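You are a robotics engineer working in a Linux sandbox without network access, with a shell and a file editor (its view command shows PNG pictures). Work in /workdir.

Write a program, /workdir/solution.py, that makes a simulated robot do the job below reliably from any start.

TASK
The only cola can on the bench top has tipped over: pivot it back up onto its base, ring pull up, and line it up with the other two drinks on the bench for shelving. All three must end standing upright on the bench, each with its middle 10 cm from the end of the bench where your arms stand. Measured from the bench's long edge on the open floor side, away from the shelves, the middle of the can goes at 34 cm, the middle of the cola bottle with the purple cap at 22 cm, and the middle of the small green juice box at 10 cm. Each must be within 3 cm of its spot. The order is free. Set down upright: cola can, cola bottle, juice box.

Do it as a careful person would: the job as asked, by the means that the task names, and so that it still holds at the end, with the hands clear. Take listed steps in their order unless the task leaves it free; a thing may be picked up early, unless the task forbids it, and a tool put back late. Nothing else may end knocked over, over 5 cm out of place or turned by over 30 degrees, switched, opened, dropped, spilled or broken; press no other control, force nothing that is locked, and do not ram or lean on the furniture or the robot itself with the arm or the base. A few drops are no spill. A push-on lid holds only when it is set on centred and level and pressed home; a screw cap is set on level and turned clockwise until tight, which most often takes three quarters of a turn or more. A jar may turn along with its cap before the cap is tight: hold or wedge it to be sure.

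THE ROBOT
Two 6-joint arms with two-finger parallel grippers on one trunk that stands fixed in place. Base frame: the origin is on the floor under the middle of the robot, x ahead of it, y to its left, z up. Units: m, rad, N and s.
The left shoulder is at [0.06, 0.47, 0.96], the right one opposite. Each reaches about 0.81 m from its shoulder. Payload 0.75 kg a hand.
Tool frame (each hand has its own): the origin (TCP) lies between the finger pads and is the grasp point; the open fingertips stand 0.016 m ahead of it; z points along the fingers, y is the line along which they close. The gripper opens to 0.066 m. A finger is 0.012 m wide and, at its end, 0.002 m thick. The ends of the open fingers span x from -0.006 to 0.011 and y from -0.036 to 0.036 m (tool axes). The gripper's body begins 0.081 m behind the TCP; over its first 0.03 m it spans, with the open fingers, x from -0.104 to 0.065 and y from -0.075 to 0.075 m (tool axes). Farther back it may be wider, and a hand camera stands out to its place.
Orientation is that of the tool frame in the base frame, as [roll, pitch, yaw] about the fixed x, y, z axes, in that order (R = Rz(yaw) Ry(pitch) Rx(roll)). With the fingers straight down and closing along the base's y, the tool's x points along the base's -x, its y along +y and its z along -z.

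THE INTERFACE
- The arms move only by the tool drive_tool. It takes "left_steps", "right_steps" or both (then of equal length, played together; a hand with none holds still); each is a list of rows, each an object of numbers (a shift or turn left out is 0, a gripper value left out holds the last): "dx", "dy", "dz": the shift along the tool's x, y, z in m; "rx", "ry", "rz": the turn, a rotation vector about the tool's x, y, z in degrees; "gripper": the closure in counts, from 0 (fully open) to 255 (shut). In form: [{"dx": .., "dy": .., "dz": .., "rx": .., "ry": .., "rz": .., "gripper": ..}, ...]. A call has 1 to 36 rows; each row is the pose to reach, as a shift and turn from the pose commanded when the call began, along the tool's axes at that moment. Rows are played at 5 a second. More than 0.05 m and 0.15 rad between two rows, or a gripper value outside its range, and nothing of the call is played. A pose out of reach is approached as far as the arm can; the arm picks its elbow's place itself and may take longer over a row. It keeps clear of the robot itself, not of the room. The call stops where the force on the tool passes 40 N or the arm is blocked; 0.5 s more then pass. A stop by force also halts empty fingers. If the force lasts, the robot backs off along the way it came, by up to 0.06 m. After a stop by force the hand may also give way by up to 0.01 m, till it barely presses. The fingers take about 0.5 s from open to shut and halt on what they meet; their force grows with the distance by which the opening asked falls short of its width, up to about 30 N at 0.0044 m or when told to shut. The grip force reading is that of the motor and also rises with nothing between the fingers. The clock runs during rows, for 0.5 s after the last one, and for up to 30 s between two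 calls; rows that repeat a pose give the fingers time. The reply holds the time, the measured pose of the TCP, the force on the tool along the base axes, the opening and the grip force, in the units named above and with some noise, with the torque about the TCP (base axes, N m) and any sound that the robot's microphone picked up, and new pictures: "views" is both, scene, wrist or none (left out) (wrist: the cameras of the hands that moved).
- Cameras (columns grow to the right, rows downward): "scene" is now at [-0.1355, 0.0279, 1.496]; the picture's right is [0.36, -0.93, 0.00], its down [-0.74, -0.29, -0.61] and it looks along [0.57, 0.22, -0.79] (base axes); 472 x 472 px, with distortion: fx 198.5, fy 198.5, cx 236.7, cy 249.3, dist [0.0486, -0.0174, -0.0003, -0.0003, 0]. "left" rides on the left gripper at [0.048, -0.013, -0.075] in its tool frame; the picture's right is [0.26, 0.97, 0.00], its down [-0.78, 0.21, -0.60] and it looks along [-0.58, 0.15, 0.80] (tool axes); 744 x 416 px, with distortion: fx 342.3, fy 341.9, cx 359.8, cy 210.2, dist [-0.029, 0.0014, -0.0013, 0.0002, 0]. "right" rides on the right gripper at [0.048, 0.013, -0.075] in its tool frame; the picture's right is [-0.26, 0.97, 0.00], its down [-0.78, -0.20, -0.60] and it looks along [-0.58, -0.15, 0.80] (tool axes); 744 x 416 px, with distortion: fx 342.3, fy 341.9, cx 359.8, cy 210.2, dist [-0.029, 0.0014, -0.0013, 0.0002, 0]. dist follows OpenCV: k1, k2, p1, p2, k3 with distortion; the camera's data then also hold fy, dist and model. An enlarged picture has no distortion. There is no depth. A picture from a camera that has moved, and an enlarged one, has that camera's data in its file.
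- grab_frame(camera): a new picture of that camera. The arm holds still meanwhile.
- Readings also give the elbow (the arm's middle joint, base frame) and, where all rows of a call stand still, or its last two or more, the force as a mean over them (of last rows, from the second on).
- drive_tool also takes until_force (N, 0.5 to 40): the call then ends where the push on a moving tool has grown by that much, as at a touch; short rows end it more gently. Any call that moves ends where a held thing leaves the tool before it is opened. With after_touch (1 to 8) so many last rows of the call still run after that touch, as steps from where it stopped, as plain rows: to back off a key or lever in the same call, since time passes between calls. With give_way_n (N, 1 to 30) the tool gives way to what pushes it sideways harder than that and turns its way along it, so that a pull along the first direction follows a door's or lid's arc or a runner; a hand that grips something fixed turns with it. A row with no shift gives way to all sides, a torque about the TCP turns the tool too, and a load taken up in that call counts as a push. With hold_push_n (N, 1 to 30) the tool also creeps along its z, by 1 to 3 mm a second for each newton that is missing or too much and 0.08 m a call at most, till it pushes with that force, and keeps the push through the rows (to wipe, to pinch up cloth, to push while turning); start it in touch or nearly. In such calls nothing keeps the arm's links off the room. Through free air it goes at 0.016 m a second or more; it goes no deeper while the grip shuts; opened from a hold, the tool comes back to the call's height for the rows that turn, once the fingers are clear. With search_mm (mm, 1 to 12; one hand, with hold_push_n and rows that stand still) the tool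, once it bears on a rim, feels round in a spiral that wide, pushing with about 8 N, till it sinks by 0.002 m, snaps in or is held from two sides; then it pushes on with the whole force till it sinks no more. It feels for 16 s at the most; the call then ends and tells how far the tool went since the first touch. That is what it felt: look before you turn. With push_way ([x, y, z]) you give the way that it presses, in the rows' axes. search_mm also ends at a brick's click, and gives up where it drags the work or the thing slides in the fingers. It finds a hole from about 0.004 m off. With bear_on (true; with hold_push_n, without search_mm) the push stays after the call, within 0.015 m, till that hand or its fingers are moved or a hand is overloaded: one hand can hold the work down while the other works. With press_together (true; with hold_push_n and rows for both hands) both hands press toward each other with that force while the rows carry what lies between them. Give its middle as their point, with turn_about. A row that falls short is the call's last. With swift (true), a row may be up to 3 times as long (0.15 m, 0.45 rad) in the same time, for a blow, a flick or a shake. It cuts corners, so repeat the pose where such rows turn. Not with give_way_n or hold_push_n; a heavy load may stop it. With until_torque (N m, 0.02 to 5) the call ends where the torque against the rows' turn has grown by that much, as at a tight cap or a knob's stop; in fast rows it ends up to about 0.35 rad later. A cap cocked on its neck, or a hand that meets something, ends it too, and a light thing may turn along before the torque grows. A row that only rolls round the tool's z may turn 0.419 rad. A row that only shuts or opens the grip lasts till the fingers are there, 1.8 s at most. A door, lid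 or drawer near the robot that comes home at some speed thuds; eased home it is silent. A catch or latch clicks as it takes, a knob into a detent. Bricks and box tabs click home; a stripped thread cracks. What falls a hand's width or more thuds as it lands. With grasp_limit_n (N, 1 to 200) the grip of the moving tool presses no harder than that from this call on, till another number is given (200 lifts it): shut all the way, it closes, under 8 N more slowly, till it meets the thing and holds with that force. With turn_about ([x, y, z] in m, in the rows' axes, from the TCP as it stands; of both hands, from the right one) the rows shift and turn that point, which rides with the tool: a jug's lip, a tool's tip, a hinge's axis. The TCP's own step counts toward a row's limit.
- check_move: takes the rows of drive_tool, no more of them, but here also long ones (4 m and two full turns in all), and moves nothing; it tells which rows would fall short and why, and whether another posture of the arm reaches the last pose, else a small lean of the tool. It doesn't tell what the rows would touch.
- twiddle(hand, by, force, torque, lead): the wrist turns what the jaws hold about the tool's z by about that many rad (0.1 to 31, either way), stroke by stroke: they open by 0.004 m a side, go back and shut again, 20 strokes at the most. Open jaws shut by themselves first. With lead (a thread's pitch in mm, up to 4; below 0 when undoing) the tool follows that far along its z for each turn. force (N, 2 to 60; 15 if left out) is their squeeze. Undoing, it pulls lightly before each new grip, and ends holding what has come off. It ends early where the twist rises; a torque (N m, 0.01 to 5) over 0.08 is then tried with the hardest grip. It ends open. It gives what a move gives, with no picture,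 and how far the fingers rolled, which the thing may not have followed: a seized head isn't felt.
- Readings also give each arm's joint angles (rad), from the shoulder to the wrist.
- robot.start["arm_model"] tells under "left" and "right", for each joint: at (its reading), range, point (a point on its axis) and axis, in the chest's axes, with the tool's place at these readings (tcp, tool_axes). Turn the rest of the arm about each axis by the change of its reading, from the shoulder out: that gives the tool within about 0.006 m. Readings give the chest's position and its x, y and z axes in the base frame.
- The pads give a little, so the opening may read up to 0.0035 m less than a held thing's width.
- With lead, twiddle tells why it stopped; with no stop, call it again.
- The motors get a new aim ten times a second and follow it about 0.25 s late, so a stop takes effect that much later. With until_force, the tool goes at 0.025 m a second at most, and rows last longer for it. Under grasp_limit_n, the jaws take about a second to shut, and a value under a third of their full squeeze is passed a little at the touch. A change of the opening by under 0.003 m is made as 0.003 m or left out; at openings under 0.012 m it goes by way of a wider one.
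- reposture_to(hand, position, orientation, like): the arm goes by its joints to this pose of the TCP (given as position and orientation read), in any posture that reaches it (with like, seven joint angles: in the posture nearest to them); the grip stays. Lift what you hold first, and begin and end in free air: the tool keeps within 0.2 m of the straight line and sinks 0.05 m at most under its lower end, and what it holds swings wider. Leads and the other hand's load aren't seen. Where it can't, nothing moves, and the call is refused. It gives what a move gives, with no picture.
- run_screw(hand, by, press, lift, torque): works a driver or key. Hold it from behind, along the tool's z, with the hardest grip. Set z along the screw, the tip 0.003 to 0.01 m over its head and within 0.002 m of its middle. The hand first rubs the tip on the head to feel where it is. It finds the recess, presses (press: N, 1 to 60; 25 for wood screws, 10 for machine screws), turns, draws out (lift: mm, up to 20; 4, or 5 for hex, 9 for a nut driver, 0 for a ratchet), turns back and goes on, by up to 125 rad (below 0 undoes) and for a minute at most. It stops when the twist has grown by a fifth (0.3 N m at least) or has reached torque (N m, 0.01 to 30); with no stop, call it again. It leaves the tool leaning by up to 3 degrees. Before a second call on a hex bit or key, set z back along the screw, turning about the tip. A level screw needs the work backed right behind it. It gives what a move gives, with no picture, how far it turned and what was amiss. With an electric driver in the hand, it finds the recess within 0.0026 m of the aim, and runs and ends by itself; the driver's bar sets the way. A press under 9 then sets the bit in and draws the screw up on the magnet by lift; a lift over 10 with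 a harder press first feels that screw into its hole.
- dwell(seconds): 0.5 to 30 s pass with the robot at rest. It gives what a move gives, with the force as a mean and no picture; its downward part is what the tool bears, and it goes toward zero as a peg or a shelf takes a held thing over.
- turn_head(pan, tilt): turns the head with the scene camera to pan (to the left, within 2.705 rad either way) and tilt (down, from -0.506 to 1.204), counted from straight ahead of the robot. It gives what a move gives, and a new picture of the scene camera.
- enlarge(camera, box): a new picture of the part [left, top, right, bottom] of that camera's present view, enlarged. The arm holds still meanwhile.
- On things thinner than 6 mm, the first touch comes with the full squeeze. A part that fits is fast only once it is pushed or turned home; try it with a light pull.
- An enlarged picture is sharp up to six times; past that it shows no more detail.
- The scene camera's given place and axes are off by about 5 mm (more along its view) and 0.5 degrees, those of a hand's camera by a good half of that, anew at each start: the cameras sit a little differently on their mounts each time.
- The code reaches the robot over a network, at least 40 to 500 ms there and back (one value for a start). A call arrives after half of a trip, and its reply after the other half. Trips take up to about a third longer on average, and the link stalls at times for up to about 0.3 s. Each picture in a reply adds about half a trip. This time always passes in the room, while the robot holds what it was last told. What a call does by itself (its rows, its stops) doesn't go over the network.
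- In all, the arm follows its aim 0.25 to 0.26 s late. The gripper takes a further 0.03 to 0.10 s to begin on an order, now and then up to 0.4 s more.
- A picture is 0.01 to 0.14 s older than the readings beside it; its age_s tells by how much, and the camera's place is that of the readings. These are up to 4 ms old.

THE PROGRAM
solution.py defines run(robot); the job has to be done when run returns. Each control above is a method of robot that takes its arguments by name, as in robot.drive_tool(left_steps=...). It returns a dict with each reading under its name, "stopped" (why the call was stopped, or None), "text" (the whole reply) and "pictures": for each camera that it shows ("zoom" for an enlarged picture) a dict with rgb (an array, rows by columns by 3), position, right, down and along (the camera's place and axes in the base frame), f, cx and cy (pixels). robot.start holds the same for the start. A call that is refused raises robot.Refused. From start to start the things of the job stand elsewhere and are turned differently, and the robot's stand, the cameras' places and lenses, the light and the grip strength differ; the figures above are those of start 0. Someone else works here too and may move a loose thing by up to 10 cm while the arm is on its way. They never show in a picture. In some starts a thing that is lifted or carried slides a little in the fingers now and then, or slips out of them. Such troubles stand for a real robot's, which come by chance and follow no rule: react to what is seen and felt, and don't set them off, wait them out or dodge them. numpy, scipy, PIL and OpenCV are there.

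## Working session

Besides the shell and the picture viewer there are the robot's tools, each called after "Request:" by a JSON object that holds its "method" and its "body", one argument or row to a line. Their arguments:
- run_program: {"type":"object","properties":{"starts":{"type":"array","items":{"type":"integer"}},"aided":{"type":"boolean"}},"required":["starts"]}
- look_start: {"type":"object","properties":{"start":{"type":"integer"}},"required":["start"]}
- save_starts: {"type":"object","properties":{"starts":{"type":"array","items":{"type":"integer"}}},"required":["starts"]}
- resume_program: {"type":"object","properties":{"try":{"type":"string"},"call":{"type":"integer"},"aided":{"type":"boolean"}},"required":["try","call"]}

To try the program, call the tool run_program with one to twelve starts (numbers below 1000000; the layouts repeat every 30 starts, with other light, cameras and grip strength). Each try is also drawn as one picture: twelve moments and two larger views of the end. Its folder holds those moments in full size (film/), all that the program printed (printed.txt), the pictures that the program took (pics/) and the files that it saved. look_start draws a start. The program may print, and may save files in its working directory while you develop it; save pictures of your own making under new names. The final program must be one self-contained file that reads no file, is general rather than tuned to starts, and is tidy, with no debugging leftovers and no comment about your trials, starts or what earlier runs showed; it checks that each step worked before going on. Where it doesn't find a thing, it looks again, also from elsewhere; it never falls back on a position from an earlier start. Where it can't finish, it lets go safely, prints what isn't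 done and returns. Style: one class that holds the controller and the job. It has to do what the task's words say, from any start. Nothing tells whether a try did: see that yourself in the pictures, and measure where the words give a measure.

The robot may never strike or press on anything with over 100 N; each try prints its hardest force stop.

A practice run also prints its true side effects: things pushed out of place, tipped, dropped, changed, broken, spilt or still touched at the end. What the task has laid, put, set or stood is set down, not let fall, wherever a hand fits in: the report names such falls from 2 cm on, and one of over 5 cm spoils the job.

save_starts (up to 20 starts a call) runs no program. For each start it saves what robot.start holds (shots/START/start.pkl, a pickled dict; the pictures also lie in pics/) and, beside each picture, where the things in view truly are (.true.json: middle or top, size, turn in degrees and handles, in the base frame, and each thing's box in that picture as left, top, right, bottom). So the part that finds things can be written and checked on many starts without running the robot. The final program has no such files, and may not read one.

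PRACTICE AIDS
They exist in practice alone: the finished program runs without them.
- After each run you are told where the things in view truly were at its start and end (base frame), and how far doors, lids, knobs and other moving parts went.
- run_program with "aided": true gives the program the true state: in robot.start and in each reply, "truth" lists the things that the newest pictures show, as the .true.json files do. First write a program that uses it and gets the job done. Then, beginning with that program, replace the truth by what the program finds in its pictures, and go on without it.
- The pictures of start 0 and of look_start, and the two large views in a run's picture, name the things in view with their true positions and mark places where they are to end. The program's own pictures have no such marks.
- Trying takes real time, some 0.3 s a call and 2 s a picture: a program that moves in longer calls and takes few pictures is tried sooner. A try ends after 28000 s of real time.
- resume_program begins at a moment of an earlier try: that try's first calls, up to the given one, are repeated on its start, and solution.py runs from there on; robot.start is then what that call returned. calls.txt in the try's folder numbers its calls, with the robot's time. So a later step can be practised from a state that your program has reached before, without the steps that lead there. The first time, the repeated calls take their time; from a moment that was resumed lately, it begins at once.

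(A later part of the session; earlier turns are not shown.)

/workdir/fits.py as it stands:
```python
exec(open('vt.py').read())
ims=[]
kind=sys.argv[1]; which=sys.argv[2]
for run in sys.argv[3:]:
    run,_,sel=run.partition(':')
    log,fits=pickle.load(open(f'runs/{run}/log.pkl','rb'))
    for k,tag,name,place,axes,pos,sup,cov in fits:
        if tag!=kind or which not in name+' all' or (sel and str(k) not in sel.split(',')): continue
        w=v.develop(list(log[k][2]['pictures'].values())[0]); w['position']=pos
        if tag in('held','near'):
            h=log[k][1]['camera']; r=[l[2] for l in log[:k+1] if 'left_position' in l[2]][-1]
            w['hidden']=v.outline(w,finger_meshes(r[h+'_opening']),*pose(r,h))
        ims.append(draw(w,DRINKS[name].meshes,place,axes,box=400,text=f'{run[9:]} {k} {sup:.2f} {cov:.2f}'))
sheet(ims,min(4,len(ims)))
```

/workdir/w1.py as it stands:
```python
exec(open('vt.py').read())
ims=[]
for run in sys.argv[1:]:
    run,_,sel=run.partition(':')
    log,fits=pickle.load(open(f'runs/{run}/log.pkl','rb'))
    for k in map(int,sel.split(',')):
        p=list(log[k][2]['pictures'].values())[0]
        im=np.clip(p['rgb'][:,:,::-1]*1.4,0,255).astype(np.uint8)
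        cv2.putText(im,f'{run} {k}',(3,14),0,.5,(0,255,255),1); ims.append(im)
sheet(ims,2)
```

Request:
{"method": "run_program", "body": {
  "starts": [6,13,17,18,20,24,25,28,29,32,37,22],
  "aided": true
}}

```text
start 6: the program ran to its end; ended at 199 s after 209 calls; force stops 0; side effects: none; picture: runs/022_start6/film.png
truly, at the start (base frame, m): cola can middle [0.403, 0.364, 0.833], turned 45.0 degrees; restocking bench top [1.17, 0.245, 0.8], turned 90.0 degrees; cola bottle middle [0.626, 0.099, 0.913], turned -88.0 degrees; juice box middle [0.464, -0.042, 0.859], turned 73.0 degrees; lid middle [0.464, -0.042, 0.916], turned 73.0 degrees; bottle cap middle [0.626, 0.099, 1.021], turned -88.0 degrees
truly, at the end (base frame, m): cola can middle [0.391, 0.22, 0.858], turned 50.0 degrees; restocking bench top [1.17, 0.245, 0.8], turned 90.0 degrees; cola bottle middle [0.398, 0.096, 0.913], turned -90.0 degrees; juice box middle [0.391, -0.019, 0.859], turned 72.0 degrees; ring pull middle [0.392, 0.219, 0.914], turned to -0.0 degrees (shut 0.0, open 100.0); bottle cap middle [0.398, 0.096, 1.021], turned -90.0 degrees; lid middle [0.391, -0.019, 0.916], turned 72.0 degrees
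truly, parts that move: ring pull turns from 0 (shut) to 100 (open) degrees: -0 at the start, -0 to -0 on the way, -0 at the end; left bench drawer slides from 0 (shut) to 380 (open) mm: 0 at the start, 0 to 0 on the way, 0 at the end
Done: all three drinks stand on their spots.

start 13: the program ran to its end; ended at 159 s after 178 calls; force stops 0; side effects: none; picture: runs/022_start13/film.png
truly, at the start (base frame, m): cola can middle [0.403, 0.364, 0.833], turned 45.0 degrees; restocking bench top [1.17, 0.245, 0.8], turned 90.0 degrees; cola bottle middle [0.549, 0.121, 0.913], turned 60.0 degrees; juice box middle [0.498, -0.095, 0.859], turned 104.0 degrees; lid middle [0.498, -0.095, 0.916], turned 104.0 degrees; bottle cap middle [0.549, 0.121, 1.021], turned 60.0 degrees
truly, at the end (base frame, m): cola can middle [0.393, 0.222, 0.858], turned 54.0 degrees; restocking bench top [1.17, 0.245, 0.8], turned 90.0 degrees; cola bottle middle [0.399, 0.104, 0.913], turned 60.0 degrees; juice box middle [0.394, -0.022, 0.859], turned 102.0 degrees; ring pull middle [0.393, 0.222, 0.914], turned to -0.0 degrees (shut 0.0, open 100.0); bottle cap middle [0.399, 0.103, 1.021], turned 60.0 degrees; lid middle [0.394, -0.022, 0.916], turned 102.0 degrees
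truly, parts that move: ring pull turns from 0 (shut) to 100 (open) degrees: -0 at the start, -0 to -0 on the way, -0 at the end; left bench drawer slides from 0 (shut) to 380 (open) mm: 0 at the start, 0 to 0 on the way, 0 at the end
Done: all three drinks stand on their spots.

start 17: the program ran to its end; ended at 215 s after 241 calls; force stops 0; side effects: none; picture: runs/022_start17/film.png
truly, at the start (base frame, m): cola can middle [0.403, 0.364, 0.833], turned 45.0 degrees; restocking bench top [1.17, 0.245, 0.8], turned 90.0 degrees; cola bottle middle [0.63, 0.179, 0.913], turned -126.0 degrees; juice box middle [0.468, 0.015, 0.859], turned -36.0 degrees; lid middle [0.468, 0.015, 0.916], turned -36.0 degrees; bottle cap middle [0.63, 0.179, 1.021], turned -126.0 degrees
truly, at the end (base frame, m): cola can middle [0.389, 0.218, 0.858], turned 52.0 degrees; restocking bench top [1.17, 0.245, 0.8], turned 90.0 degrees; cola bottle middle [0.383, 0.091, 0.913], turned -127.0 degrees; juice box middle [0.391, -0.016, 0.859], turned -40.0 degrees; ring pull middle [0.389, 0.218, 0.914], turned to -0.0 degrees (shut 0.0, open 100.0); bottle cap middle [0.383, 0.091, 1.021], turned -127.0 degrees; lid middle [0.391, -0.016, 0.916], turned -40.0 degrees
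truly, parts that move: ring pull turns from 0 (shut) to 100 (open) degrees: -0 at the start, -0 to -0 on the way, -0 at the end; left bench drawer slides from 0 (shut) to 380 (open) mm: 0 at the start, 0 to 0 on the way, 0 at the end
Looking again, as the left arm stopped in row 3 (left hand): the held thing left the tool; the commanded pose is now the measured one
Looking again, as the juice box has slid in the right hand
Done: all three drinks stand on their spots.

start 18: the program ran to its end; ended at 166 s after 175 calls; force stops 0; side effects: none; picture: runs/022_start18/film.png
truly, at the start (base frame, m): cola can middle [0.403, 0.364, 0.833], turned 45.0 degrees; restocking bench top [1.17, 0.245, 0.8], turned 90.0 degrees; cola bottle middle [0.563, 0.147, 0.913], turned -54.0 degrees; juice box middle [0.495, -0.067, 0.859], turned 80.0 degrees; lid middle [0.495, -0.067, 0.916], turned 80.0 degrees; bottle cap middle [0.563, 0.147, 1.021], turned -54.0 degrees
truly, at the end (base frame, m): cola can middle [0.396, 0.227, 0.858], turned 53.0 degrees; restocking bench top [1.17, 0.245, 0.8], turned 90.0 degrees; cola bottle middle [0.392, 0.09, 0.913], turned -55.0 degrees; juice box middle [0.395, -0.019, 0.859], turned 79.0 degrees; ring pull middle [0.396, 0.227, 0.914], turned to -0.0 degrees (shut 0.0, open 100.0); lid middle [0.395, -0.019, 0.916], turned 79.0 degrees; bottle cap middle [0.392, 0.09, 1.021], turned -56.0 degrees
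truly, parts that move: ring pull turns from 0 (shut) to 100 (open) degrees: -0 at the start, -0 to -0 on the way, -0 at the end; left bench drawer slides from 0 (shut) to 380 (open) mm: 0 at the start, 0 to 0 on the way, 0 at the end
Done: all three drinks stand on their spots.

start 20: the program ran to its end; ended at 225 s after 210 calls; force stops 0; side effects: none; picture: runs/022_start20/film.png
truly, at the start (base frame, m): cola can middle [0.403, 0.364, 0.833], turned 45.0 degrees; restocking bench top [1.17, 0.245, 0.8], turned 90.0 degrees; cola bottle middle [0.583, 0.083, 0.913], turned -59.0 degrees; juice box middle [0.505, -0.059, 0.859], turned 53.0 degrees; lid middle [0.505, -0.059, 0.916], turned 53.0 degrees; bottle cap middle [0.583, 0.083, 1.021], turned -59.0 degrees
truly, at the end (base frame, m): cola can middle [0.396, 0.224, 0.858], turned 54.0 degrees; restocking bench top [1.17, 0.245, 0.8], turned 90.0 degrees; cola bottle middle [0.399, 0.101, 0.913], turned -59.0 degrees; juice box middle [0.391, -0.014, 0.859], turned 52.0 degrees; ring pull middle [0.397, 0.224, 0.914], turned to -0.0 degrees (shut 0.0, open 100.0); bottle cap middle [0.399, 0.101, 1.021], turned -59.0 degrees; lid middle [0.391, -0.014, 0.916], turned 52.0 degrees
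truly, parts that move: ring pull turns from 0 (shut) to 100 (open) degrees: -0 at the start, -0 to -0 on the way, -0 at the end; left bench drawer slides from 0 (shut) to 380 (open) mm: 0 at the start, 0 to 0 on the way, 0 at the end
Done: all three drinks stand on their spots.

start 24: the program ran to its end; ended at 196 s after 217 calls; force stops 0; side effects: none; picture: runs/022_start24/film.png
truly, at the start (base frame, m): cola can middle [0.403, 0.414, 0.833], turned 45.0 degrees; restocking bench top [1.17, 0.295, 0.8], turned 90.0 degrees; cola bottle middle [0.616, 0.186, 0.913], turned 23.0 degrees; juice box middle [0.55, -0.046, 0.859], turned -129.0 degrees; bottle cap middle [0.616, 0.186, 1.021], turned 23.0 degrees; lid middle [0.55, -0.046, 0.916], turned -129.0 degrees
truly, at the end (base frame, m): cola can middle [0.393, 0.282, 0.858], turned 49.0 degrees; restocking bench top [1.17, 0.295, 0.8], turned 90.0 degrees; cola bottle middle [0.4, 0.154, 0.913], turned 28.0 degrees; juice box middle [0.399, 0.032, 0.859], turned -131.0 degrees; ring pull middle [0.394, 0.282, 0.914], turned to -0.0 degrees (shut 0.0, open 100.0); bottle cap middle [0.4, 0.154, 1.021], turned 28.0 degrees; lid middle [0.399, 0.032, 0.916], turned -131.0 degrees
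truly, parts that move: ring pull turns from 0 (shut) to 100 (open) degrees: -0 at the start, -0 to -0 on the way, -0 at the end; left bench drawer slides from 0 (shut) to 380 (open) mm: 0 at the start, 0 to 0 on the way, 0 at the end
Done: all three drinks stand on their spots.

start 25: the program ran to its end; ended at 278 s after 214 calls; force stops 0; side effects: none; picture: runs/022_start25/film.png
truly, at the start (base frame, m): cola can middle [0.403, 0.364, 0.833], turned 45.0 degrees; restocking bench top [1.17, 0.245, 0.8], turned 90.0 degrees; cola bottle middle [0.589, 0.102, 0.913], turned 11.0 degrees; juice box middle [0.482, -0.032, 0.859], turned -43.0 degrees; lid middle [0.482, -0.032, 0.916], turned -43.0 degrees; bottle cap middle [0.589, 0.102, 1.021], turned 11.0 degrees
truly, at the end (base frame, m): cola can middle [0.395, 0.218, 0.858], turned 58.0 degrees; restocking bench top [1.17, 0.245, 0.8], turned 90.0 degrees; cola bottle middle [0.396, 0.096, 0.913], turned 12.0 degrees; juice box middle [0.391, -0.02, 0.859], turned -46.0 degrees; ring pull middle [0.395, 0.218, 0.914], turned to -0.0 degrees (shut 0.0, open 100.0); bottle cap middle [0.396, 0.096, 1.021], turned 12.0 degrees; lid middle [0.391, -0.02, 0.916], turned -46.0 degrees
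truly, parts that move: ring pull turns from 0 (shut) to 100 (open) degrees: -0 at the start, -0 to -0 on the way, -0 at the end; left bench drawer slides from 0 (shut) to 380 (open) mm: 0 at the start, 0 to 0 on the way, 0 at the end
Looking again, as the juice box has slid in the right hand
Done: all three drinks stand on their spots.

start 28: the program ran to its end; ended at 170 s after 178 calls; force stops 0; side effects: none; picture: runs/022_start28/film.png
truly, at the start (base frame, m): cola can middle [0.403, 0.314, 0.833], turned 45.0 degrees; restocking bench top [1.17, 0.195, 0.8], turned 90.0 degrees; cola bottle middle [0.56, 0.026, 0.913], turned 22.0 degrees; juice box middle [0.53, -0.129, 0.859], turned 31.0 degrees; lid middle [0.53, -0.129, 0.916], turned 31.0 degrees; bottle cap middle [0.56, 0.026, 1.021], turned 22.0 degrees
truly, at the end (base frame, m): cola can middle [0.391, 0.169, 0.858], turned 50.0 degrees; restocking bench top [1.17, 0.195, 0.8], turned 90.0 degrees; cola bottle middle [0.399, 0.046, 0.913], turned 25.0 degrees; juice box middle [0.392, -0.068, 0.859], turned 31.0 degrees; lid middle [0.392, -0.068, 0.916], turned 31.0 degrees; ring pull middle [0.392, 0.169, 0.914], turned to -0.0 degrees (shut 0.0, open 100.0); bottle cap middle [0.399, 0.046, 1.021], turned 25.0 degrees
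truly, parts that move: ring pull turns from 0 (shut) to 100 (open) degrees: -0 at the start, -0 to -0 on the way, -0 at the end; left bench drawer slides from 0 (shut) to 380 (open) mm: 0 at the start, 0 to 0 on the way, 0 at the end
Done: all three drinks stand on their spots.

start 29: the program ran to its end; ended at 268 s after 212 calls; force stops 0; side effects: none; picture: runs/022_start29/film.png
truly, at the start (base frame, m): cola can middle [0.403, 0.364, 0.833], turned 45.0 degrees; restocking bench top [1.17, 0.245, 0.8], turned 90.0 degrees; cola bottle middle [0.593, 0.106, 0.913], turned -92.0 degrees; juice box middle [0.472, -0.025, 0.859], turned -114.0 degrees; lid middle [0.472, -0.025, 0.916], turned -114.0 degrees; bottle cap middle [0.593, 0.106, 1.021], turned -92.0 degrees
truly, at the end (base frame, m): cola can middle [0.39, 0.211, 0.858], turned 55.0 degrees; restocking bench top [1.17, 0.245, 0.8], turned 90.0 degrees; cola bottle middle [0.395, 0.095, 0.913], turned -93.0 degrees; juice box middle [0.384, -0.018, 0.859], turned -114.0 degrees; ring pull middle [0.391, 0.21, 0.914], turned to -0.0 degrees (shut 0.0, open 100.0); bottle cap middle [0.395, 0.095, 1.021], turned -93.0 degrees; lid middle [0.384, -0.018, 0.916], turned -114.0 degrees
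truly, parts that move: ring pull turns from 0 (shut) to 100 (open) degrees: -0 at the start, -0 to -0 on the way, -0 at the end; left bench drawer slides from 0 (shut) to 380 (open) mm: 0 at the start, 0 to 0 on the way, 0 at the end
Done: all three drinks stand on their spots.

start 32: the program ran to its end; ended at 175 s after 177 calls; force stops 0; side effects: none; picture: runs/022_start32/film.png
truly, at the start (base frame, m): cola can middle [0.453, 0.364, 0.833], turned 45.0 degrees; restocking bench top [1.22, 0.245, 0.8], turned 90.0 degrees; cola bottle middle [0.678, 0.092, 0.913], turned -14.0 degrees; juice box middle [0.524, -0.081, 0.859], turned -30.0 degrees; lid middle [0.524, -0.081, 0.916], turned -30.0 degrees; bottle cap middle [0.678, 0.092, 1.021], turned -14.0 degrees
truly, at the end (base frame, m): cola can middle [0.445, 0.23, 0.858], turned 55.0 degrees; restocking bench top [1.22, 0.245, 0.8], turned 90.0 degrees; cola bottle middle [0.45, 0.102, 0.913], turned -16.0 degrees; juice box middle [0.446, -0.019, 0.859], turned -31.0 degrees; ring pull middle [0.446, 0.229, 0.914], turned to -0.0 degrees (shut 0.0, open 100.0); bottle cap middle [0.45, 0.102, 1.021], turned -16.0 degrees; lid middle [0.446, -0.019, 0.916], turned -31.0 degrees
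truly, parts that move: ring pull turns from 0 (shut) to 100 (open) degrees: -0 at the start, -0 to -0 on the way, -0 at the end; left bench drawer slides from 0 (shut) to 380 (open) mm: 0 at the start, 0 to 0 on the way, 0 at the end
Done: all three drinks stand on their spots.

start 37: the program ran to its end; ended at 395 s after 305 calls; force stops 0; side effects: none; picture: runs/022_start37/film.png
truly, at the start (base frame, m): cola can middle [0.453, 0.364, 0.833], turned 45.0 degrees; restocking bench top [1.22, 0.245, 0.8], turned 90.0 degrees; cola bottle middle [0.671, 0.068, 0.913], turned -68.0 degrees; juice box middle [0.605, -0.046, 0.859], turned -53.0 degrees; lid middle [0.605, -0.046, 0.916], turned -53.0 degrees; bottle cap middle [0.671, 0.068, 1.021], turned -68.0 degrees
truly, at the end (base frame, m): cola can middle [0.44, 0.22, 0.858], turned 51.0 degrees; restocking bench top [1.22, 0.245, 0.8], turned 90.0 degrees; cola bottle middle [0.441, 0.1, 0.913], turned -64.0 degrees; juice box middle [0.444, -0.016, 0.859], turned -48.0 degrees; ring pull middle [0.441, 0.22, 0.914], turned to -0.0 degrees (shut 0.0, open 100.0); bottle cap middle [0.441, 0.1, 1.021], turned -64.0 degrees; lid middle [0.444, -0.016, 0.916], turned -48.0 degrees
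truly, parts that move: ring pull turns from 0 (shut) to 100 (open) degrees: -0 at the start, -0 to -0 on the way, -0 at the end; left bench drawer slides from 0 (shut) to 380 (open) mm: 0 at the start, 0 to 0 on the way, 0 at the end
Looking again, as the cola bottle has slid in the left hand
Looking again, as the juice box has slid in the right hand
Done: all three drinks stand on their spots.

start 22: the program ran to its end; ended at 203 s after 214 calls; force stops 1, the hardest at 40 N; side effects: none; picture: runs/022_start22/film.png
truly, at the start (base frame, m): cola can middle [0.453, 0.315, 0.833], turned 45.0 degrees; restocking bench top [1.22, 0.195, 0.8], turned 90.0 degrees; cola bottle middle [0.663, 0.094, 0.913], turned 179.0 degrees; juice box middle [0.517, -0.081, 0.859], turned 89.0 degrees; lid middle [0.517, -0.081, 0.916], turned 89.0 degrees; ring pull middle [0.413, 0.355, 0.834], turned to -0.0 degrees (shut 0.0, open 100.0); bottle cap middle [0.663, 0.094, 1.021], turned 179.0 degrees
truly, at the end (base frame, m): cola can middle [0.44, 0.169, 0.858], turned 55.0 degrees; restocking bench top [1.22, 0.195, 0.8], turned 90.0 degrees; cola bottle middle [0.447, 0.045, 0.913], turned 175.0 degrees; juice box middle [0.44, -0.071, 0.859], turned 88.0 degrees; lid middle [0.44, -0.071, 0.916], turned 88.0 degrees; ring pull middle [0.44, 0.169, 0.914], turned to -0.0 degrees (shut 0.0, open 100.0); bottle cap middle [0.447, 0.045, 1.021], turned 176.0 degrees
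truly, parts that move: ring pull turns from 0 (shut) to 100 (open) degrees: -0 at the start, -0 to -0 on the way, -0 at the end; left bench drawer slides from 0 (shut) to 380 (open) mm: 0 at the start, 0 to 0 on the way, 0 at the end
Looking again, as the left arm stopped in row 2 (left hand): the force on the tool passed its limit at 40 N (the readings are from after the stop); the commanded pose is now the measured one
Done: all three drinks stand on their spots.
```

```bash
cd /workdir; cp main.py old/main_022.py; for s in 17 25 37 22; do echo == $s; grep -v "unmoved\|find\|bench" runs/022_start$s/out.txt | grep -B9 -A9 ABORT | sed 's/merits.*//; s/] \[[^]]*\] F/] F/' | cut -c1-130; done
```

```text
== 17
64 59.9 held left seat [ 4.5 -0.1 12. ] lean [ 2.4 -0.3] 2.38 
      TRUE cola can [470. 299. 872.] yaw 52.0 tilt 1
65 61.9 drive left [470.3 302.1 936. ] miss [-1.2 -0.1  1.5] F [-0.5, 1.4, -13.7] 55.90 el 1.80 rows 4
66 61.9 held left seat [ 5.   0.2 12.8] lean [-0.6  0.5] 0.80 
      TRUE cola can [452. 279. 871.] yaw 52.0 tilt 1
67 63.5 drive left [452.6 283.2 935.6] miss [1.1 0.2 1.1] F [16.4, -6.7, -4.4] 55.90 el 1.84 rows 3
      TRUE cola can [452. 279. 872.] yaw 52.0 tilt 1
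68 63.5 held left seat [ 5.1 -0.1 12.5] lean [-0.8  0.4] 0.86 
      TRUE cola can [434. 268. 858.] yaw 51.0 tilt 0
69 66.1 ABORT the left arm stopped in row 3 (left hand): the held thing left the tool; the commanded pose is now the measured one
70 67.2 grip left 0 [432.1 263.1 939.2] 65.90 0.10 None
72 68.7 drive left [432.  263.4 974.3] miss [-0.1  0.3  0.1] F [-0.7, -0.1, -9.8] 65.90 el 1.82 rows 4
72 68.7 TROUBLE the left arm stopped in row 3 (left hand): the held thing left the tool; the commanded pose is now the measured on
73 71.5 drive left [ 329.2  381.1 1119.1] miss [-0.8  1.1 -0.9] F [10.3, -5.2, 6.7] 65.90 el 1.83 rows 11
78 72.5 PLAN cola can left heading -0.57 lean 0.30 [-42.8 -45.    0. ] [-42.8 -45.    0. ]
79 76.2 drive left [ 378.4  299.2 1119.8] miss [-1.  -1.8 -0.2] F [0.1, 0.3, 4.7] 65.90 el 1.85 rows 6
81 79.2 drive left [380.8 300.1 984.6] miss [ 1.4 -0.9  2.1] F [1.6, 0.0, 6.6] 65.90 el 2.02 rows 12
83 79.2 near left [ 3.3  4.8 -7.2] [ 0.6  2.1 -1.3] tool [-30.8   6.   94.8] mount [-2.1 -3.   1.2] 0.89 fit 0.71 0.84
84 81.1 drive left [402.9 293.6 934.8] miss [-0.9  1.2 -0.6] F [-2.2, -0.7, 4.8] 65.90 el 2.03 rows 5
--
      TRUE juice box [467.  16. 859.] yaw -37.0 tilt 1
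134 121.4 grip right 255 [474.3   7.3 877.8] 45.60 16.50 None
136 121.4 held right seat [7.9 1.6 2. ] lean [6.8 5.2] 8.61 
      TRUE juice box [466.  15. 868.] yaw -37.0 tilt 1
137 123.4 drive right [473.7   6.4 886.6] miss [-0.6 -0.9 -4.2] F [-0.7, -0.9, -11.3] 45.40 el 1.23 rows 4
138 123.4 held right seat [8.9 2.  1.6] lean [0.5 0.4] 0.61 
      TRUE juice box [444.   8. 859.] yaw -40.0 tilt 1
139 125.0 drive right [450.4  -2.7 897.5] miss [1.7 0.8 6.7] F [15.3, 18.1, -3.5] 45.80 el 1.37 rows 3
140 125.0 held right seat [16.7  1.6 18.5] lean [-3.6 -2.8] 4.53 
140 125.0 ABORT the juice box has slid in the right hand
      TRUE juice box [443.   8. 859.] yaw -39.0 tilt 1
141 125.0 held right seat [15.1  0.9 20.8] lean [-5.5 -3. ] 6.31 
      TRUE juice box [444.   9. 859.] yaw -39.0 tilt 1
142 127.0 drive right [450.4  -1.5 898.7] miss [0.  1.2 5.2] F [6.6, 8.7, 0.3] 44.80 el 1.38 rows 2
      TRUE juice box [444.   8. 859.] yaw -39.0 tilt 0
143 128.0 drive right [450.6  -2.9 898.5] miss [ 0.2 -0.2  3.8] F [-9.5, -8.6, 3.2] 44.80 el 1.38 rows 2
144 128.8 drive right [450.6  -3.4 898.5] miss [ 0.  -0.5 -2.2] F [-9.3, -10.1, -1.9] 44.80 el 1.38 rows 1
145 128.8 held right seat [15.3 -0.1 21.8] lean [-5.3 -3.4] 6.36 
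      TRUE juice box [444.   7. 859.] yaw -40.0 tilt 0
== 25
109 144.6 drive right [457.6 -19.9 904.4] miss [-1.1  0.9  3.6] F [17.2, 19.6, -4.0] 44.90 el 1.30 rows 3
110 144.6 held right seat [ 6.1 -0.5  5.7] lean [-0.6 -0.4] 0.75 
      TRUE juice box [438. -26. 870.] yaw -44.0 tilt 0
111 147.2 drive right [437.2 -18.2 899.3] miss [ 1.3 -0.6 -1.5] F [14.9, 18.4, -4.7] 44.90 el 1.37 rows 3
      TRUE juice box [438. -27. 870.] yaw -44.0 tilt 0
112 147.2 held right seat [ 6.1 -0.6  5. ] lean [-0.3 -0.4] 0.47 
      TRUE juice box [419. -22. 860.] yaw -46.0 tilt 4
113 150.2 drive right [414.4 -14.1 906.1] miss [1.3 0.3 5.3] F [8.3, 8.3, -4.5] 45.10 el 1.43 rows 3
114 150.2 held right seat [11.5 -0.4 21.6] lean [-2.9  1.5] 3.31 
114 150.2 ABORT the juice box has slid in the right hand
115 150.2 held right seat [11.5 -0.5 21.6] lean [-3.   1.5] 3.32 
      TRUE juice box [420. -21. 860.] yaw -46.0 tilt 4
116 153.5 drive right [414.8 -13.1 905.7] miss [0.4 1.  3.6] F [7.5, 11.1, 1.1] 45.10 el 1.44 rows 2
      TRUE juice box [420. -23. 860.] yaw -46.0 tilt 3
117 154.8 drive right [415.5 -15.8 905.4] miss [ 1.1 -1.7  3.7] F [-2.4, -6.0, 3.0] 45.10 el 1.44 rows 2
      TRUE juice box [420. -24. 860.] yaw -46.0 tilt 3
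118 155.9 drive right [415.7 -16.6 905.2] miss [ 0.2 -0.8 -2. ] F [6.1, 5.2, 2.6] 44.60 el 1.44 rows 1
119 155.9 held right seat [11.4 -0.2 21.2] lean [-2.1 -0.1] 2.06 
      TRUE juice box [422. -25. 859.] yaw -47.0 tilt 1
== 37
104 139.6 held left seat [7.  1.3 1.9] lean [-10.    1.7] 10.22 
      TRUE cola bottle [637.  74. 915.] yaw -68.0 tilt 9
105 141.9 drive left [ 617.3   66.5 1031. ] miss [-0.   1.2  1.6] F [20.1, -18.4, -7.5] 28.10 el 1.23 rows 3
      TRUE cola bottle [637.  74. 915.] yaw -68.0 tilt 10
106 141.9 held left seat [9.7 0.4 0.8] lean [-9.7  2. ] 9.92 
      TRUE cola bottle [624.  76. 915.] yaw -69.0 tilt 16
107 144.3 drive left [ 593.    69.8 1028.9] miss [ 1.   0.6 -0.5] F [17.2, -15.3, -8.9] 28.10 el 1.35 rows 3
      TRUE cola bottle [623.  75. 915.] yaw -69.0 tilt 16
108 144.3 held left seat [ 9.8  0.1 -0.3] lean [-18.7   3.4] 19.32 
108 144.3 ABORT the cola bottle has slid in the left hand
109 144.3 held left seat [10.1 -0.2 -0.5] lean [-17.5   3.2] 18.07 
      TRUE cola bottle [644.  70. 915.] yaw -68.0 tilt 9
110 149.3 drive left [ 659.3   54.8 1030.6] miss [-1.3 -2.6 -4.3] F [-18.6, 16.1, 2.0] 27.40 el 0.93 rows 12
110 149.3 pivot
      TRUE cola bottle [645.  70. 915.] yaw -68.0 tilt 9
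112 151.2 drive left [ 660.5   55.3 1030.2] miss [1.2 0.5 3.6] F [3.1, -2.5, 5.8] 27.40 el 0.93 rows 2
      TRUE cola bottle [644.  70. 915.] yaw -68.0 tilt 9
113 152.5 drive left [ 659.1   54.9 1030.5] miss [-0.2  0.1  4.3] F [8.1, -6.4, 6.4] 27.40 el 0.93 rows 2
114 153.6 drive left [ 659.    55.1 1030.4] miss [-0.1  0.2 -2.1] F [-5.6, 7.1, 2.8] 27.40 el 0.93 rows 1
--
200 259.5 drive right [606.5 -52.7 889.5] miss [ 0.5 -1.1  2.7] F [28.8, 19.7, -3.4] 65.90 el 0.95 rows 2
202 259.5 near right [3.8 0.  1.2] [-1.1 -2.5 -6.1] tool [ 1.5 -1.3  7.1] mount [0.8 0.  0.5] 0.87 fit 0.69 0.83
      TRUE juice box [605. -45. 859.] yaw -51.0 tilt 0
203 263.1 grip right 255 [607.  -53.7 889.5] 46.10 13.40 None
205 263.1 held right seat [1.3 0.6 7.8] lean [ 5.  -3.7] 6.22 
      TRUE juice box [602. -46. 859.] yaw -49.0 tilt 1
206 266.3 drive right [606.4 -54.  900.7] miss [-0.6 -0.3 -1.8] F [-2.3, -1.6, -10.2] 46.40 el 0.93 rows 4
      TRUE juice box [603. -47. 859.] yaw -49.0 tilt 1
207 266.3 held right seat [ 8.8 -0.4 14.9] lean [-2.5 -1.3] 2.81 
207 266.3 ABORT the juice box has slid in the right hand
208 266.3 held right seat [ 8.6 -1.  15.2] lean [-2.6 -1.2] 2.91 
      TRUE juice box [604. -46. 859.] yaw -49.0 tilt 1
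209 269.5 drive right [608.5 -53.5 902.9] miss [2.1 0.5 6.2] F [22.9, 16.0, -0.3] 45.40 el 0.94 rows 2
      TRUE juice box [604. -47. 859.] yaw -49.0 tilt 1
210 270.5 drive right [607.3 -54.4 903. ] miss [-1.2 -0.9 -1.5] F [-6.6, -4.1, -6.8] 45.40 el 0.94 rows 1
211 270.5 held right seat [10.3 -0.9 16.8] lean [-3.6 -1.6] 3.98 
      TRUE juice box [603. -46. 859.] yaw -49.0 tilt 0
212 273.0 grip right 0 [606.9 -54.6 902.7] 65.90 0.00 None
214 275.2 drive right [607.1 -54.5 933. ] miss [ 0.2  0.1 -4.7] F [-3.0, -2.0, -9.6] 65.90 el 0.88 rows 4
== 22
149 141.8 held left seat [2.3 0.4 0.7] lean [-0.2  0.2] 0.27 
      TRUE cola bottle [616.  84. 914.] yaw 178.0 tilt 2
150 143.4 drive left [ 615.9   95.8 1020.5] miss [-0.6 -1.   1. ] F [19.9, -15.7, -10.5] 28.10 el 1.41 rows 3
151 143.4 held left seat [3.3 0.4 0.2] lean [0.2 0.2] 0.30 
      TRUE cola bottle [613.  85. 913.] yaw 178.0 tilt 1
152 145.2 drive left [ 616.    96.8 1020.3] miss [ -0.5  -0.  -12.2] F [4.1, -5.1, -17.8] 28.30 el 1.41 rows 4
      TRUE cola bottle [615.  86. 918.] yaw 177.0 tilt 1
153 146.6 drive left [ 617.7   96.  1025. ] miss [ 1.2 -0.8 -7.5] F [7.1, -8.2, -19.2] 28.10 el 1.40 rows 4
      TRUE cola bottle [614.  86. 916.] yaw 177.0 tilt 1
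154 147.9 ABORT the left arm stopped in row 2 (left hand): the force on the tool passed its limit at 40 N (the readings are from a
155 147.9 held left seat [2.8 0.3 0.6] lean [0.6 0. ] 0.62 
      TRUE cola bottle [614.  86. 913.] yaw 176.0 tilt 1
156 149.3 drive left [ 616.7   96.2 1020. ] miss [-0.4  0.   1. ] F [0.5, -1.3, 3.1] 28.10 el 1.40 rows 2
      TRUE cola bottle [614.  86. 913.] yaw 176.0 tilt 0
157 150.3 drive left [ 617.1   96.  1019.9] miss [ 0.  -0.2  3.9] F [-2.8, 4.1, 3.8] 28.10 el 1.40 rows 2
      TRUE cola bottle [614.  86. 913.] yaw 177.0 tilt 1
158 151.3 drive left [ 617.    96.7 1019.8] miss [-0.1  0.5  3.9] F [-1.9, 2.6, 4.9] 28.10 el 1.40 rows 2
      TRUE cola bottle [614.  86. 913.] yaw 177.0 tilt 0
159 152.2 drive left [ 617.1   96.4 1019.9] miss [ 0.1 -0.3 -1.8] F [-2.6, 1.4, 1.6] 28.10 el 1.40 rows 1
```

```bash
cd /workdir && cat > ep.sh <<'EOF'
# ep.sh RUN a b
grep -v "unmoved\|find\|bench" runs/$1/out.txt | awk -v a=$2 -v b=$3 '{ if ($1 ~ /^[0-9]+$/) n=$1; if (n>=a && n<=b) print }' | sed 's/merits.*//; s/] \[[^]]*\] F/] F/; s/mount.*] //' | cut -c1-140
EOF
sh ep.sh 022_start37 84 160; grep PLAN runs/022_start37/out.txt
```

```text
88 115.0 PLAN cola bottle left heading -0.20 lean 1.40 [-227.9   35.2    0. ] [-227.9   35.2    0. ]
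89 123.5 drive left [ 524.8  133.  1118.8] miss [ 1.3 -1.  -1.2] F [-8.5, 12.4, -1.1] 65.90 el 1.68 rows 14
91 126.3 drive left [ 566.6  103.8 1053.6] miss [0.9 0.4 1.6] F [-11.8, 11.4, 1.0] 65.90 el 1.56 rows 7
93 126.3 near left [  3.4 -28.    3.2] [ 3.7 -1.6  0.4] tool [ 13.1 -27.1 114.6] 0.88 fit 0.90 0.97
94 129.8 drive left [ 621.7   63.4 1027.2] miss [-1.2 -0.5 -1.9] F [-15.0, 14.5, 0.4] 65.90 el 1.20 rows 7
96 129.8 near left [-1.1  1.6  1.1] [0.9 0.1 0.8] tool [-3.2  2.1 47.2] 0.88 fit 0.92 0.99
97 132.8 drive left [ 666.4   56.4 1027.3] miss [ 0.5 -0.   1.1] F [-19.5, 15.7, 1.1] 65.90 el 0.90 rows 4
99 132.8 near left [-1.1  2.7 -1.9] [0.2 0.8 0.6] tool [6.9 2.  1.5] 0.88 fit 0.86 0.99
100 136.4 grip left 255 [ 668.    57.5 1029.4] 28.10 16.80 None
102 136.4 held left seat [8.6 0.7 1.8] lean [-0.7 -4.4] 4.48 
      TRUE cola bottle [653.  70. 914.] yaw -68.0 tilt 4
103 139.6 drive left [ 642.3   61.3 1030.8] miss [-0.4 -0.1  1.4] F [22.9, -20.2, -8.8] 28.10 el 1.07 rows 4
104 139.6 held left seat [7.  1.3 1.9] lean [-10.    1.7] 10.22 
      TRUE cola bottle [637.  74. 915.] yaw -68.0 tilt 9
105 141.9 drive left [ 617.3   66.5 1031. ] miss [-0.   1.2  1.6] F [20.1, -18.4, -7.5] 28.10 el 1.23 rows 3
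      TRUE cola bottle [637.  74. 915.] yaw -68.0 tilt 10
106 141.9 held left seat [9.7 0.4 0.8] lean [-9.7  2. ] 9.92 
      TRUE cola bottle [624.  76. 915.] yaw -69.0 tilt 16
107 144.3 drive left [ 593.    69.8 1028.9] miss [ 1.   0.6 -0.5] F [17.2, -15.3, -8.9] 28.10 el 1.35 rows 3
      TRUE cola bottle [623.  75. 915.] yaw -69.0 tilt 16
108 144.3 held left seat [ 9.8  0.1 -0.3] lean [-18.7   3.4] 19.32 
108 144.3 ABORT the cola bottle has slid in the left hand
109 144.3 held left seat [10.1 -0.2 -0.5] lean [-17.5   3.2] 18.07 
      TRUE cola bottle [644.  70. 915.] yaw -68.0 tilt 9
110 149.3 drive left [ 659.3   54.8 1030.6] miss [-1.3 -2.6 -4.3] F [-18.6, 16.1, 2.0] 27.40 el 0.93 rows 12
110 149.3 pivot
      TRUE cola bottle [645.  70. 915.] yaw -68.0 tilt 9
112 151.2 drive left [ 660.5   55.3 1030.2] miss [1.2 0.5 3.6] F [3.1, -2.5, 5.8] 27.40 el 0.93 rows 2
      TRUE cola bottle [644.  70. 915.] yaw -68.0 tilt 9
113 152.5 drive left [ 659.1   54.9 1030.5] miss [-0.2  0.1  4.3] F [8.1, -6.4, 6.4] 27.40 el 0.93 rows 2
114 153.6 drive left [ 659.    55.1 1030.4] miss [-0.1  0.2 -2.1] F [-5.6, 7.1, 2.8] 27.40 el 0.93 rows 1
115 153.6 held left seat [7.2 1.7 0.3] lean [ 0.3 -0.7] 0.79 
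      TRUE cola bottle [623.  70. 914.] yaw -68.0 tilt 3
116 156.0 grip left 0 [ 658.2   54.5 1028.5] 65.90 0.00 None
      TRUE cola bottle [627.  73. 913.] yaw -68.0 tilt 1
      TRUE cola bottle [626.  74. 913.] yaw -68.0 tilt 1
118 158.3 drive left [ 657.9   53.7 1060.4] miss [-0.3 -0.8 -3.1] F [0.7, 1.1, -7.8] 65.90 el 0.86 rows 4
118 158.3 TROUBLE the cola bottle has slid in the left hand
      TRUE cola bottle [627.  74. 913.] yaw -68.0 tilt 0
119 163.2 drive left [ 330.4  381.  1117.7] miss [ 0.4  1.  -2.3] F [-0.7, -1.7, -8.4] 65.90 el 1.83 rows 20
124 164.5 PLAN cola bottle left heading -0.44 lean 1.10 [-184.3   29.2    0. ] [-184.3   29.2    0. ]
125 171.7 drive left [ 525.4  135.7 1119.1] miss [-1.   0.6 -0.9] F [-9.9, 11.1, -4.6] 65.90 el 1.55 rows 11
127 174.3 drive left [ 533.   130.4 1052.9] miss [ 2.1 -1.5  0.4] F [0.9, -3.2, 5.2] 65.90 el 1.68 rows 6
129 174.3 near left [  2.9 -25.3  -1.1] [ 2.  -1.8  0. ] tool [-18.  -20.4 116.4] 0.88 fit 0.90 0.98
130 177.8 drive left [ 583.9   83.5 1025. ] miss [ 0.5  0.7 -0.4] F [-13.2, 14.1, -0.6] 65.90 el 1.37 rows 7
132 177.8 near left [0.4 1.5 2. ] [ 2.  -0.9 -0.5] tool [-15.3   0.3  43.4] 0.88 fit 0.93 0.98
133 180.8 drive left [ 623.1   66.4 1022.1] miss [-1.3  1.5 -1.3] F [-16.3, 15.1, -1.7] 65.90 el 1.11 rows 4
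135 180.8 near left [ 0.   2.6 -0.8] [0.2 0.5 1.3] tool [2.8 1.6 3.5] 0.88 fit 0.86 0.99
136 184.4 grip left 255 [ 624.3   66.9 1021.7] 29.20 17.30 None
138 184.4 held left seat [2.4 1.2 2.8] lean [-2.1 -4.3] 4.80 
      TRUE cola bottle [604.  77. 914.] yaw -68.0 tilt 3
139 187.6 drive left [ 596.4   71.3 1022.8] miss [-1.6  0.2  1.1] F [20.4, -19.1, -6.4] 29.20 el 1.26 rows 4
      TRUE cola bottle [603.  77. 914.] yaw -68.0 tilt 3
140 187.6 held left seat [3.5 1.  1.9] lean [-0.7  0.6] 0.93 
      TRUE cola bottle [584.  80. 914.] yaw -68.0 tilt 5
141 189.9 drive left [ 573.5   75.5 1023.3] miss [1.8 0.2 1.6] F [18.1, -17.4, -6.0] 28.80 el 1.38 rows 3
142 189.9 held left seat [3.7 1.2 1.9] lean [-1.3  1.3] 1.85 
      TRUE cola bottle [579.  80. 921.] yaw -68.0 tilt 4
143 192.1 drive left [ 570.8   74.8 1030.3] miss [-0.9 -0.5 -4.4] F [1.5, -0.5, -15.5] 28.80 el 1.37 rows 3
      TRUE cola bottle [579.  79. 921.] yaw -68.0 tilt 4
144 192.1 held left seat [3.6 1.1 2.1] lean [-1.5  1.3] 1.98 
      TRUE cola bottle [555.  85. 927.] yaw -67.0 tilt 4
145 194.5 drive left [ 544.7   80.5 1036.3] miss [-0.6  1.1  1.6] F [16.8, -16.1, -6.9] 28.80 el 1.49 rows 3
      TRUE cola bottle [555.  86. 927.] yaw -67.0 tilt 4
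146 194.5 held left seat [3.8 1.3 2. ] lean [-1.9  1.1] 2.25 
      TRUE cola bottle [530.  88. 925.] yaw -66.0 tilt 5
147 196.9 drive left [ 519.4   83.4 1034.2] miss [ 0.4 -0.2 -0.5] F [16.4, -15.9, -7.0] 28.80 el 1.59 rows 3
      TRUE cola bottle [530.  89. 925.] yaw -66.0 tilt 5
148 196.9 held left seat [3.5 1.1 2.4] lean [-2.3  1. ] 2.51 
      TRUE cola bottle [502.  94. 926.] yaw -65.0 tilt 4
149 199.1 drive left [ 492.1   88.3 1035.4] miss [-0.6  0.5  0.7] F [15.0, -15.0, -6.3] 28.80 el 1.69 rows 3
      TRUE cola bottle [502.  94. 926.] yaw -65.0 tilt 5
150 199.1 held left seat [3.2 1.  2. ] lean [-2.6  1.1] 2.80 
      TRUE cola bottle [477.  99. 924.] yaw -65.0 tilt 4
151 201.5 drive left [ 466.7   92.4 1034.4] miss [ 0.3  0.4 -0.3] F [11.9, -13.5, -9.2] 28.80 el 1.77 rows 3
      TRUE cola bottle [476. 100. 924.] yaw -64.0 tilt 4
152 201.5 held left seat [3.8 1.1 2.3] lean [-2.8  0.3] 2.85 
      TRUE cola bottle [450. 103. 925.] yaw -64.0 tilt 4
153 203.7 drive left [ 440.    95.5 1035.7] miss [-0.  -0.6  1. ] F [12.9, -15.6, -6.7] 28.80 el 1.85 rows 3
      TRUE cola bottle [450. 104. 925.] yaw -64.0 tilt 4
154 203.7 held left seat [3.2 1.1 2. ] lean [-3.  -0.1] 3.04 
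      TRUE cola bottle [450. 105. 926.] yaw -64.0 tilt 4
155 203.7 held left seat [3.  1.3 2. ] lean [-3.3 -0.4] 3.33 
      TRUE cola bottle [450. 104. 914.] yaw -64.0 tilt 4
156 207.2 drive left [ 439.9   94.1 1024.5] miss [-0.1 -1.4  2.9] F [-0.7, 0.0, 6.3] 28.80 el 1.87 rows 4
157 208.5 drive left [ 440.1   95.1 1024.2] miss [ 0.1 -0.4  3.7] F [0.9, 1.5, 7.2] 28.80 el 1.87 rows 2
      TRUE cola bottle [450. 105. 914.] yaw -63.0 tilt 4
158 209.6 drive left [ 440.4   96.1 1024.3] miss [ 0.3  1.  -1.6] F [-4.0, 7.3, 2.0] 28.80 el 1.87 rows 1
159 209.6 held left seat [2.3 1.  2.5] lean [-3.3 -0.5] 3.30 
      TRUE cola bottle [460. 108. 913.] yaw -63.0 tilt 1
160 212.1 grip left 0 [ 440.8   95.8 1024.4] 65.90 0.10 None
      TRUE cola bottle [457. 106. 913.] yaw -63.0 tilt 0
      TRUE cola bottle [458. 108. 913.] yaw -63.0 tilt 1
7 9.3 PLAN cola can left heading -0.79 lean 0.00 [ 2.3 -2.3  8.4] [ 97.7 -97.9  80.5]
44 60.6 PLAN cola can left heading -0.44 lean 0.30 [-72.4 -74.5   0. ] [-72.4 -74.5   0. ]
88 115.0 PLAN cola bottle left heading -0.20 lean 1.40 [-227.9   35.2    0. ] [-227.9   35.2    0. ]
124 164.5 PLAN cola bottle left heading -0.44 lean 1.10 [-184.3   29.2    0. ] [-184.3   29.2    0. ]
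168 219.4 PLAN juice box right heading 0.65 lean 0.70 [-161.8   27.7    0. ] [-161.8   27.7    0. ]
220 280.7 PLAN cola bottle left heading -0.74 lean 0.90 [-15.9  -1.7   0. ] [-15.9  -1.7   0. ]
255 325.7 PLAN juice box right heading 0.72 lean 0.70 [-160.1   27.4    0. ] [-160.1   27.4    0. ]
```

```bash
cd /workdir && grep " held " runs/022_start37/out.txt | awk '$1>=102 && $1<=115'; python w1.py 022_start37:102,104,106,108,115,138 && cp v/a.png v/b.png && python fits.py held all 022_start37:102,104,106,108,115,138,140,159
```

```text
102 136.4 held left seat [8.6 0.7 1.8] lean [-0.7 -4.4] 4.48 merits [82.9 68.8 56.6 56.8 37.8] fit 0.91 0.82
104 139.6 held left seat [7.  1.3 1.9] lean [-10.    1.7] 10.22 merits [77.4 81.4 45.7 60.  44.3] fit 0.89 0.83
106 141.9 held left seat [9.7 0.4 0.8] lean [-9.7  2. ] 9.92 merits [86.9 67.9 63.1 50.4 47.4] fit 0.96 0.82
108 144.3 held left seat [ 9.8  0.1 -0.3] lean [-18.7   3.4] 19.32 merits [76.5 81.2 48.8 63.9 35.3] fit 0.90 0.82
109 144.3 held left seat [10.1 -0.2 -0.5] lean [-17.5   3.2] 18.07 merits [84.4 65.  69.7 60.1 46.8] fit 0.93 0.82
115 153.6 held left seat [7.2 1.7 0.3] lean [ 0.3 -0.7] 0.79 merits [78.  63.3 68.8 60.2 51.2] fit 0.87 0.81
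```

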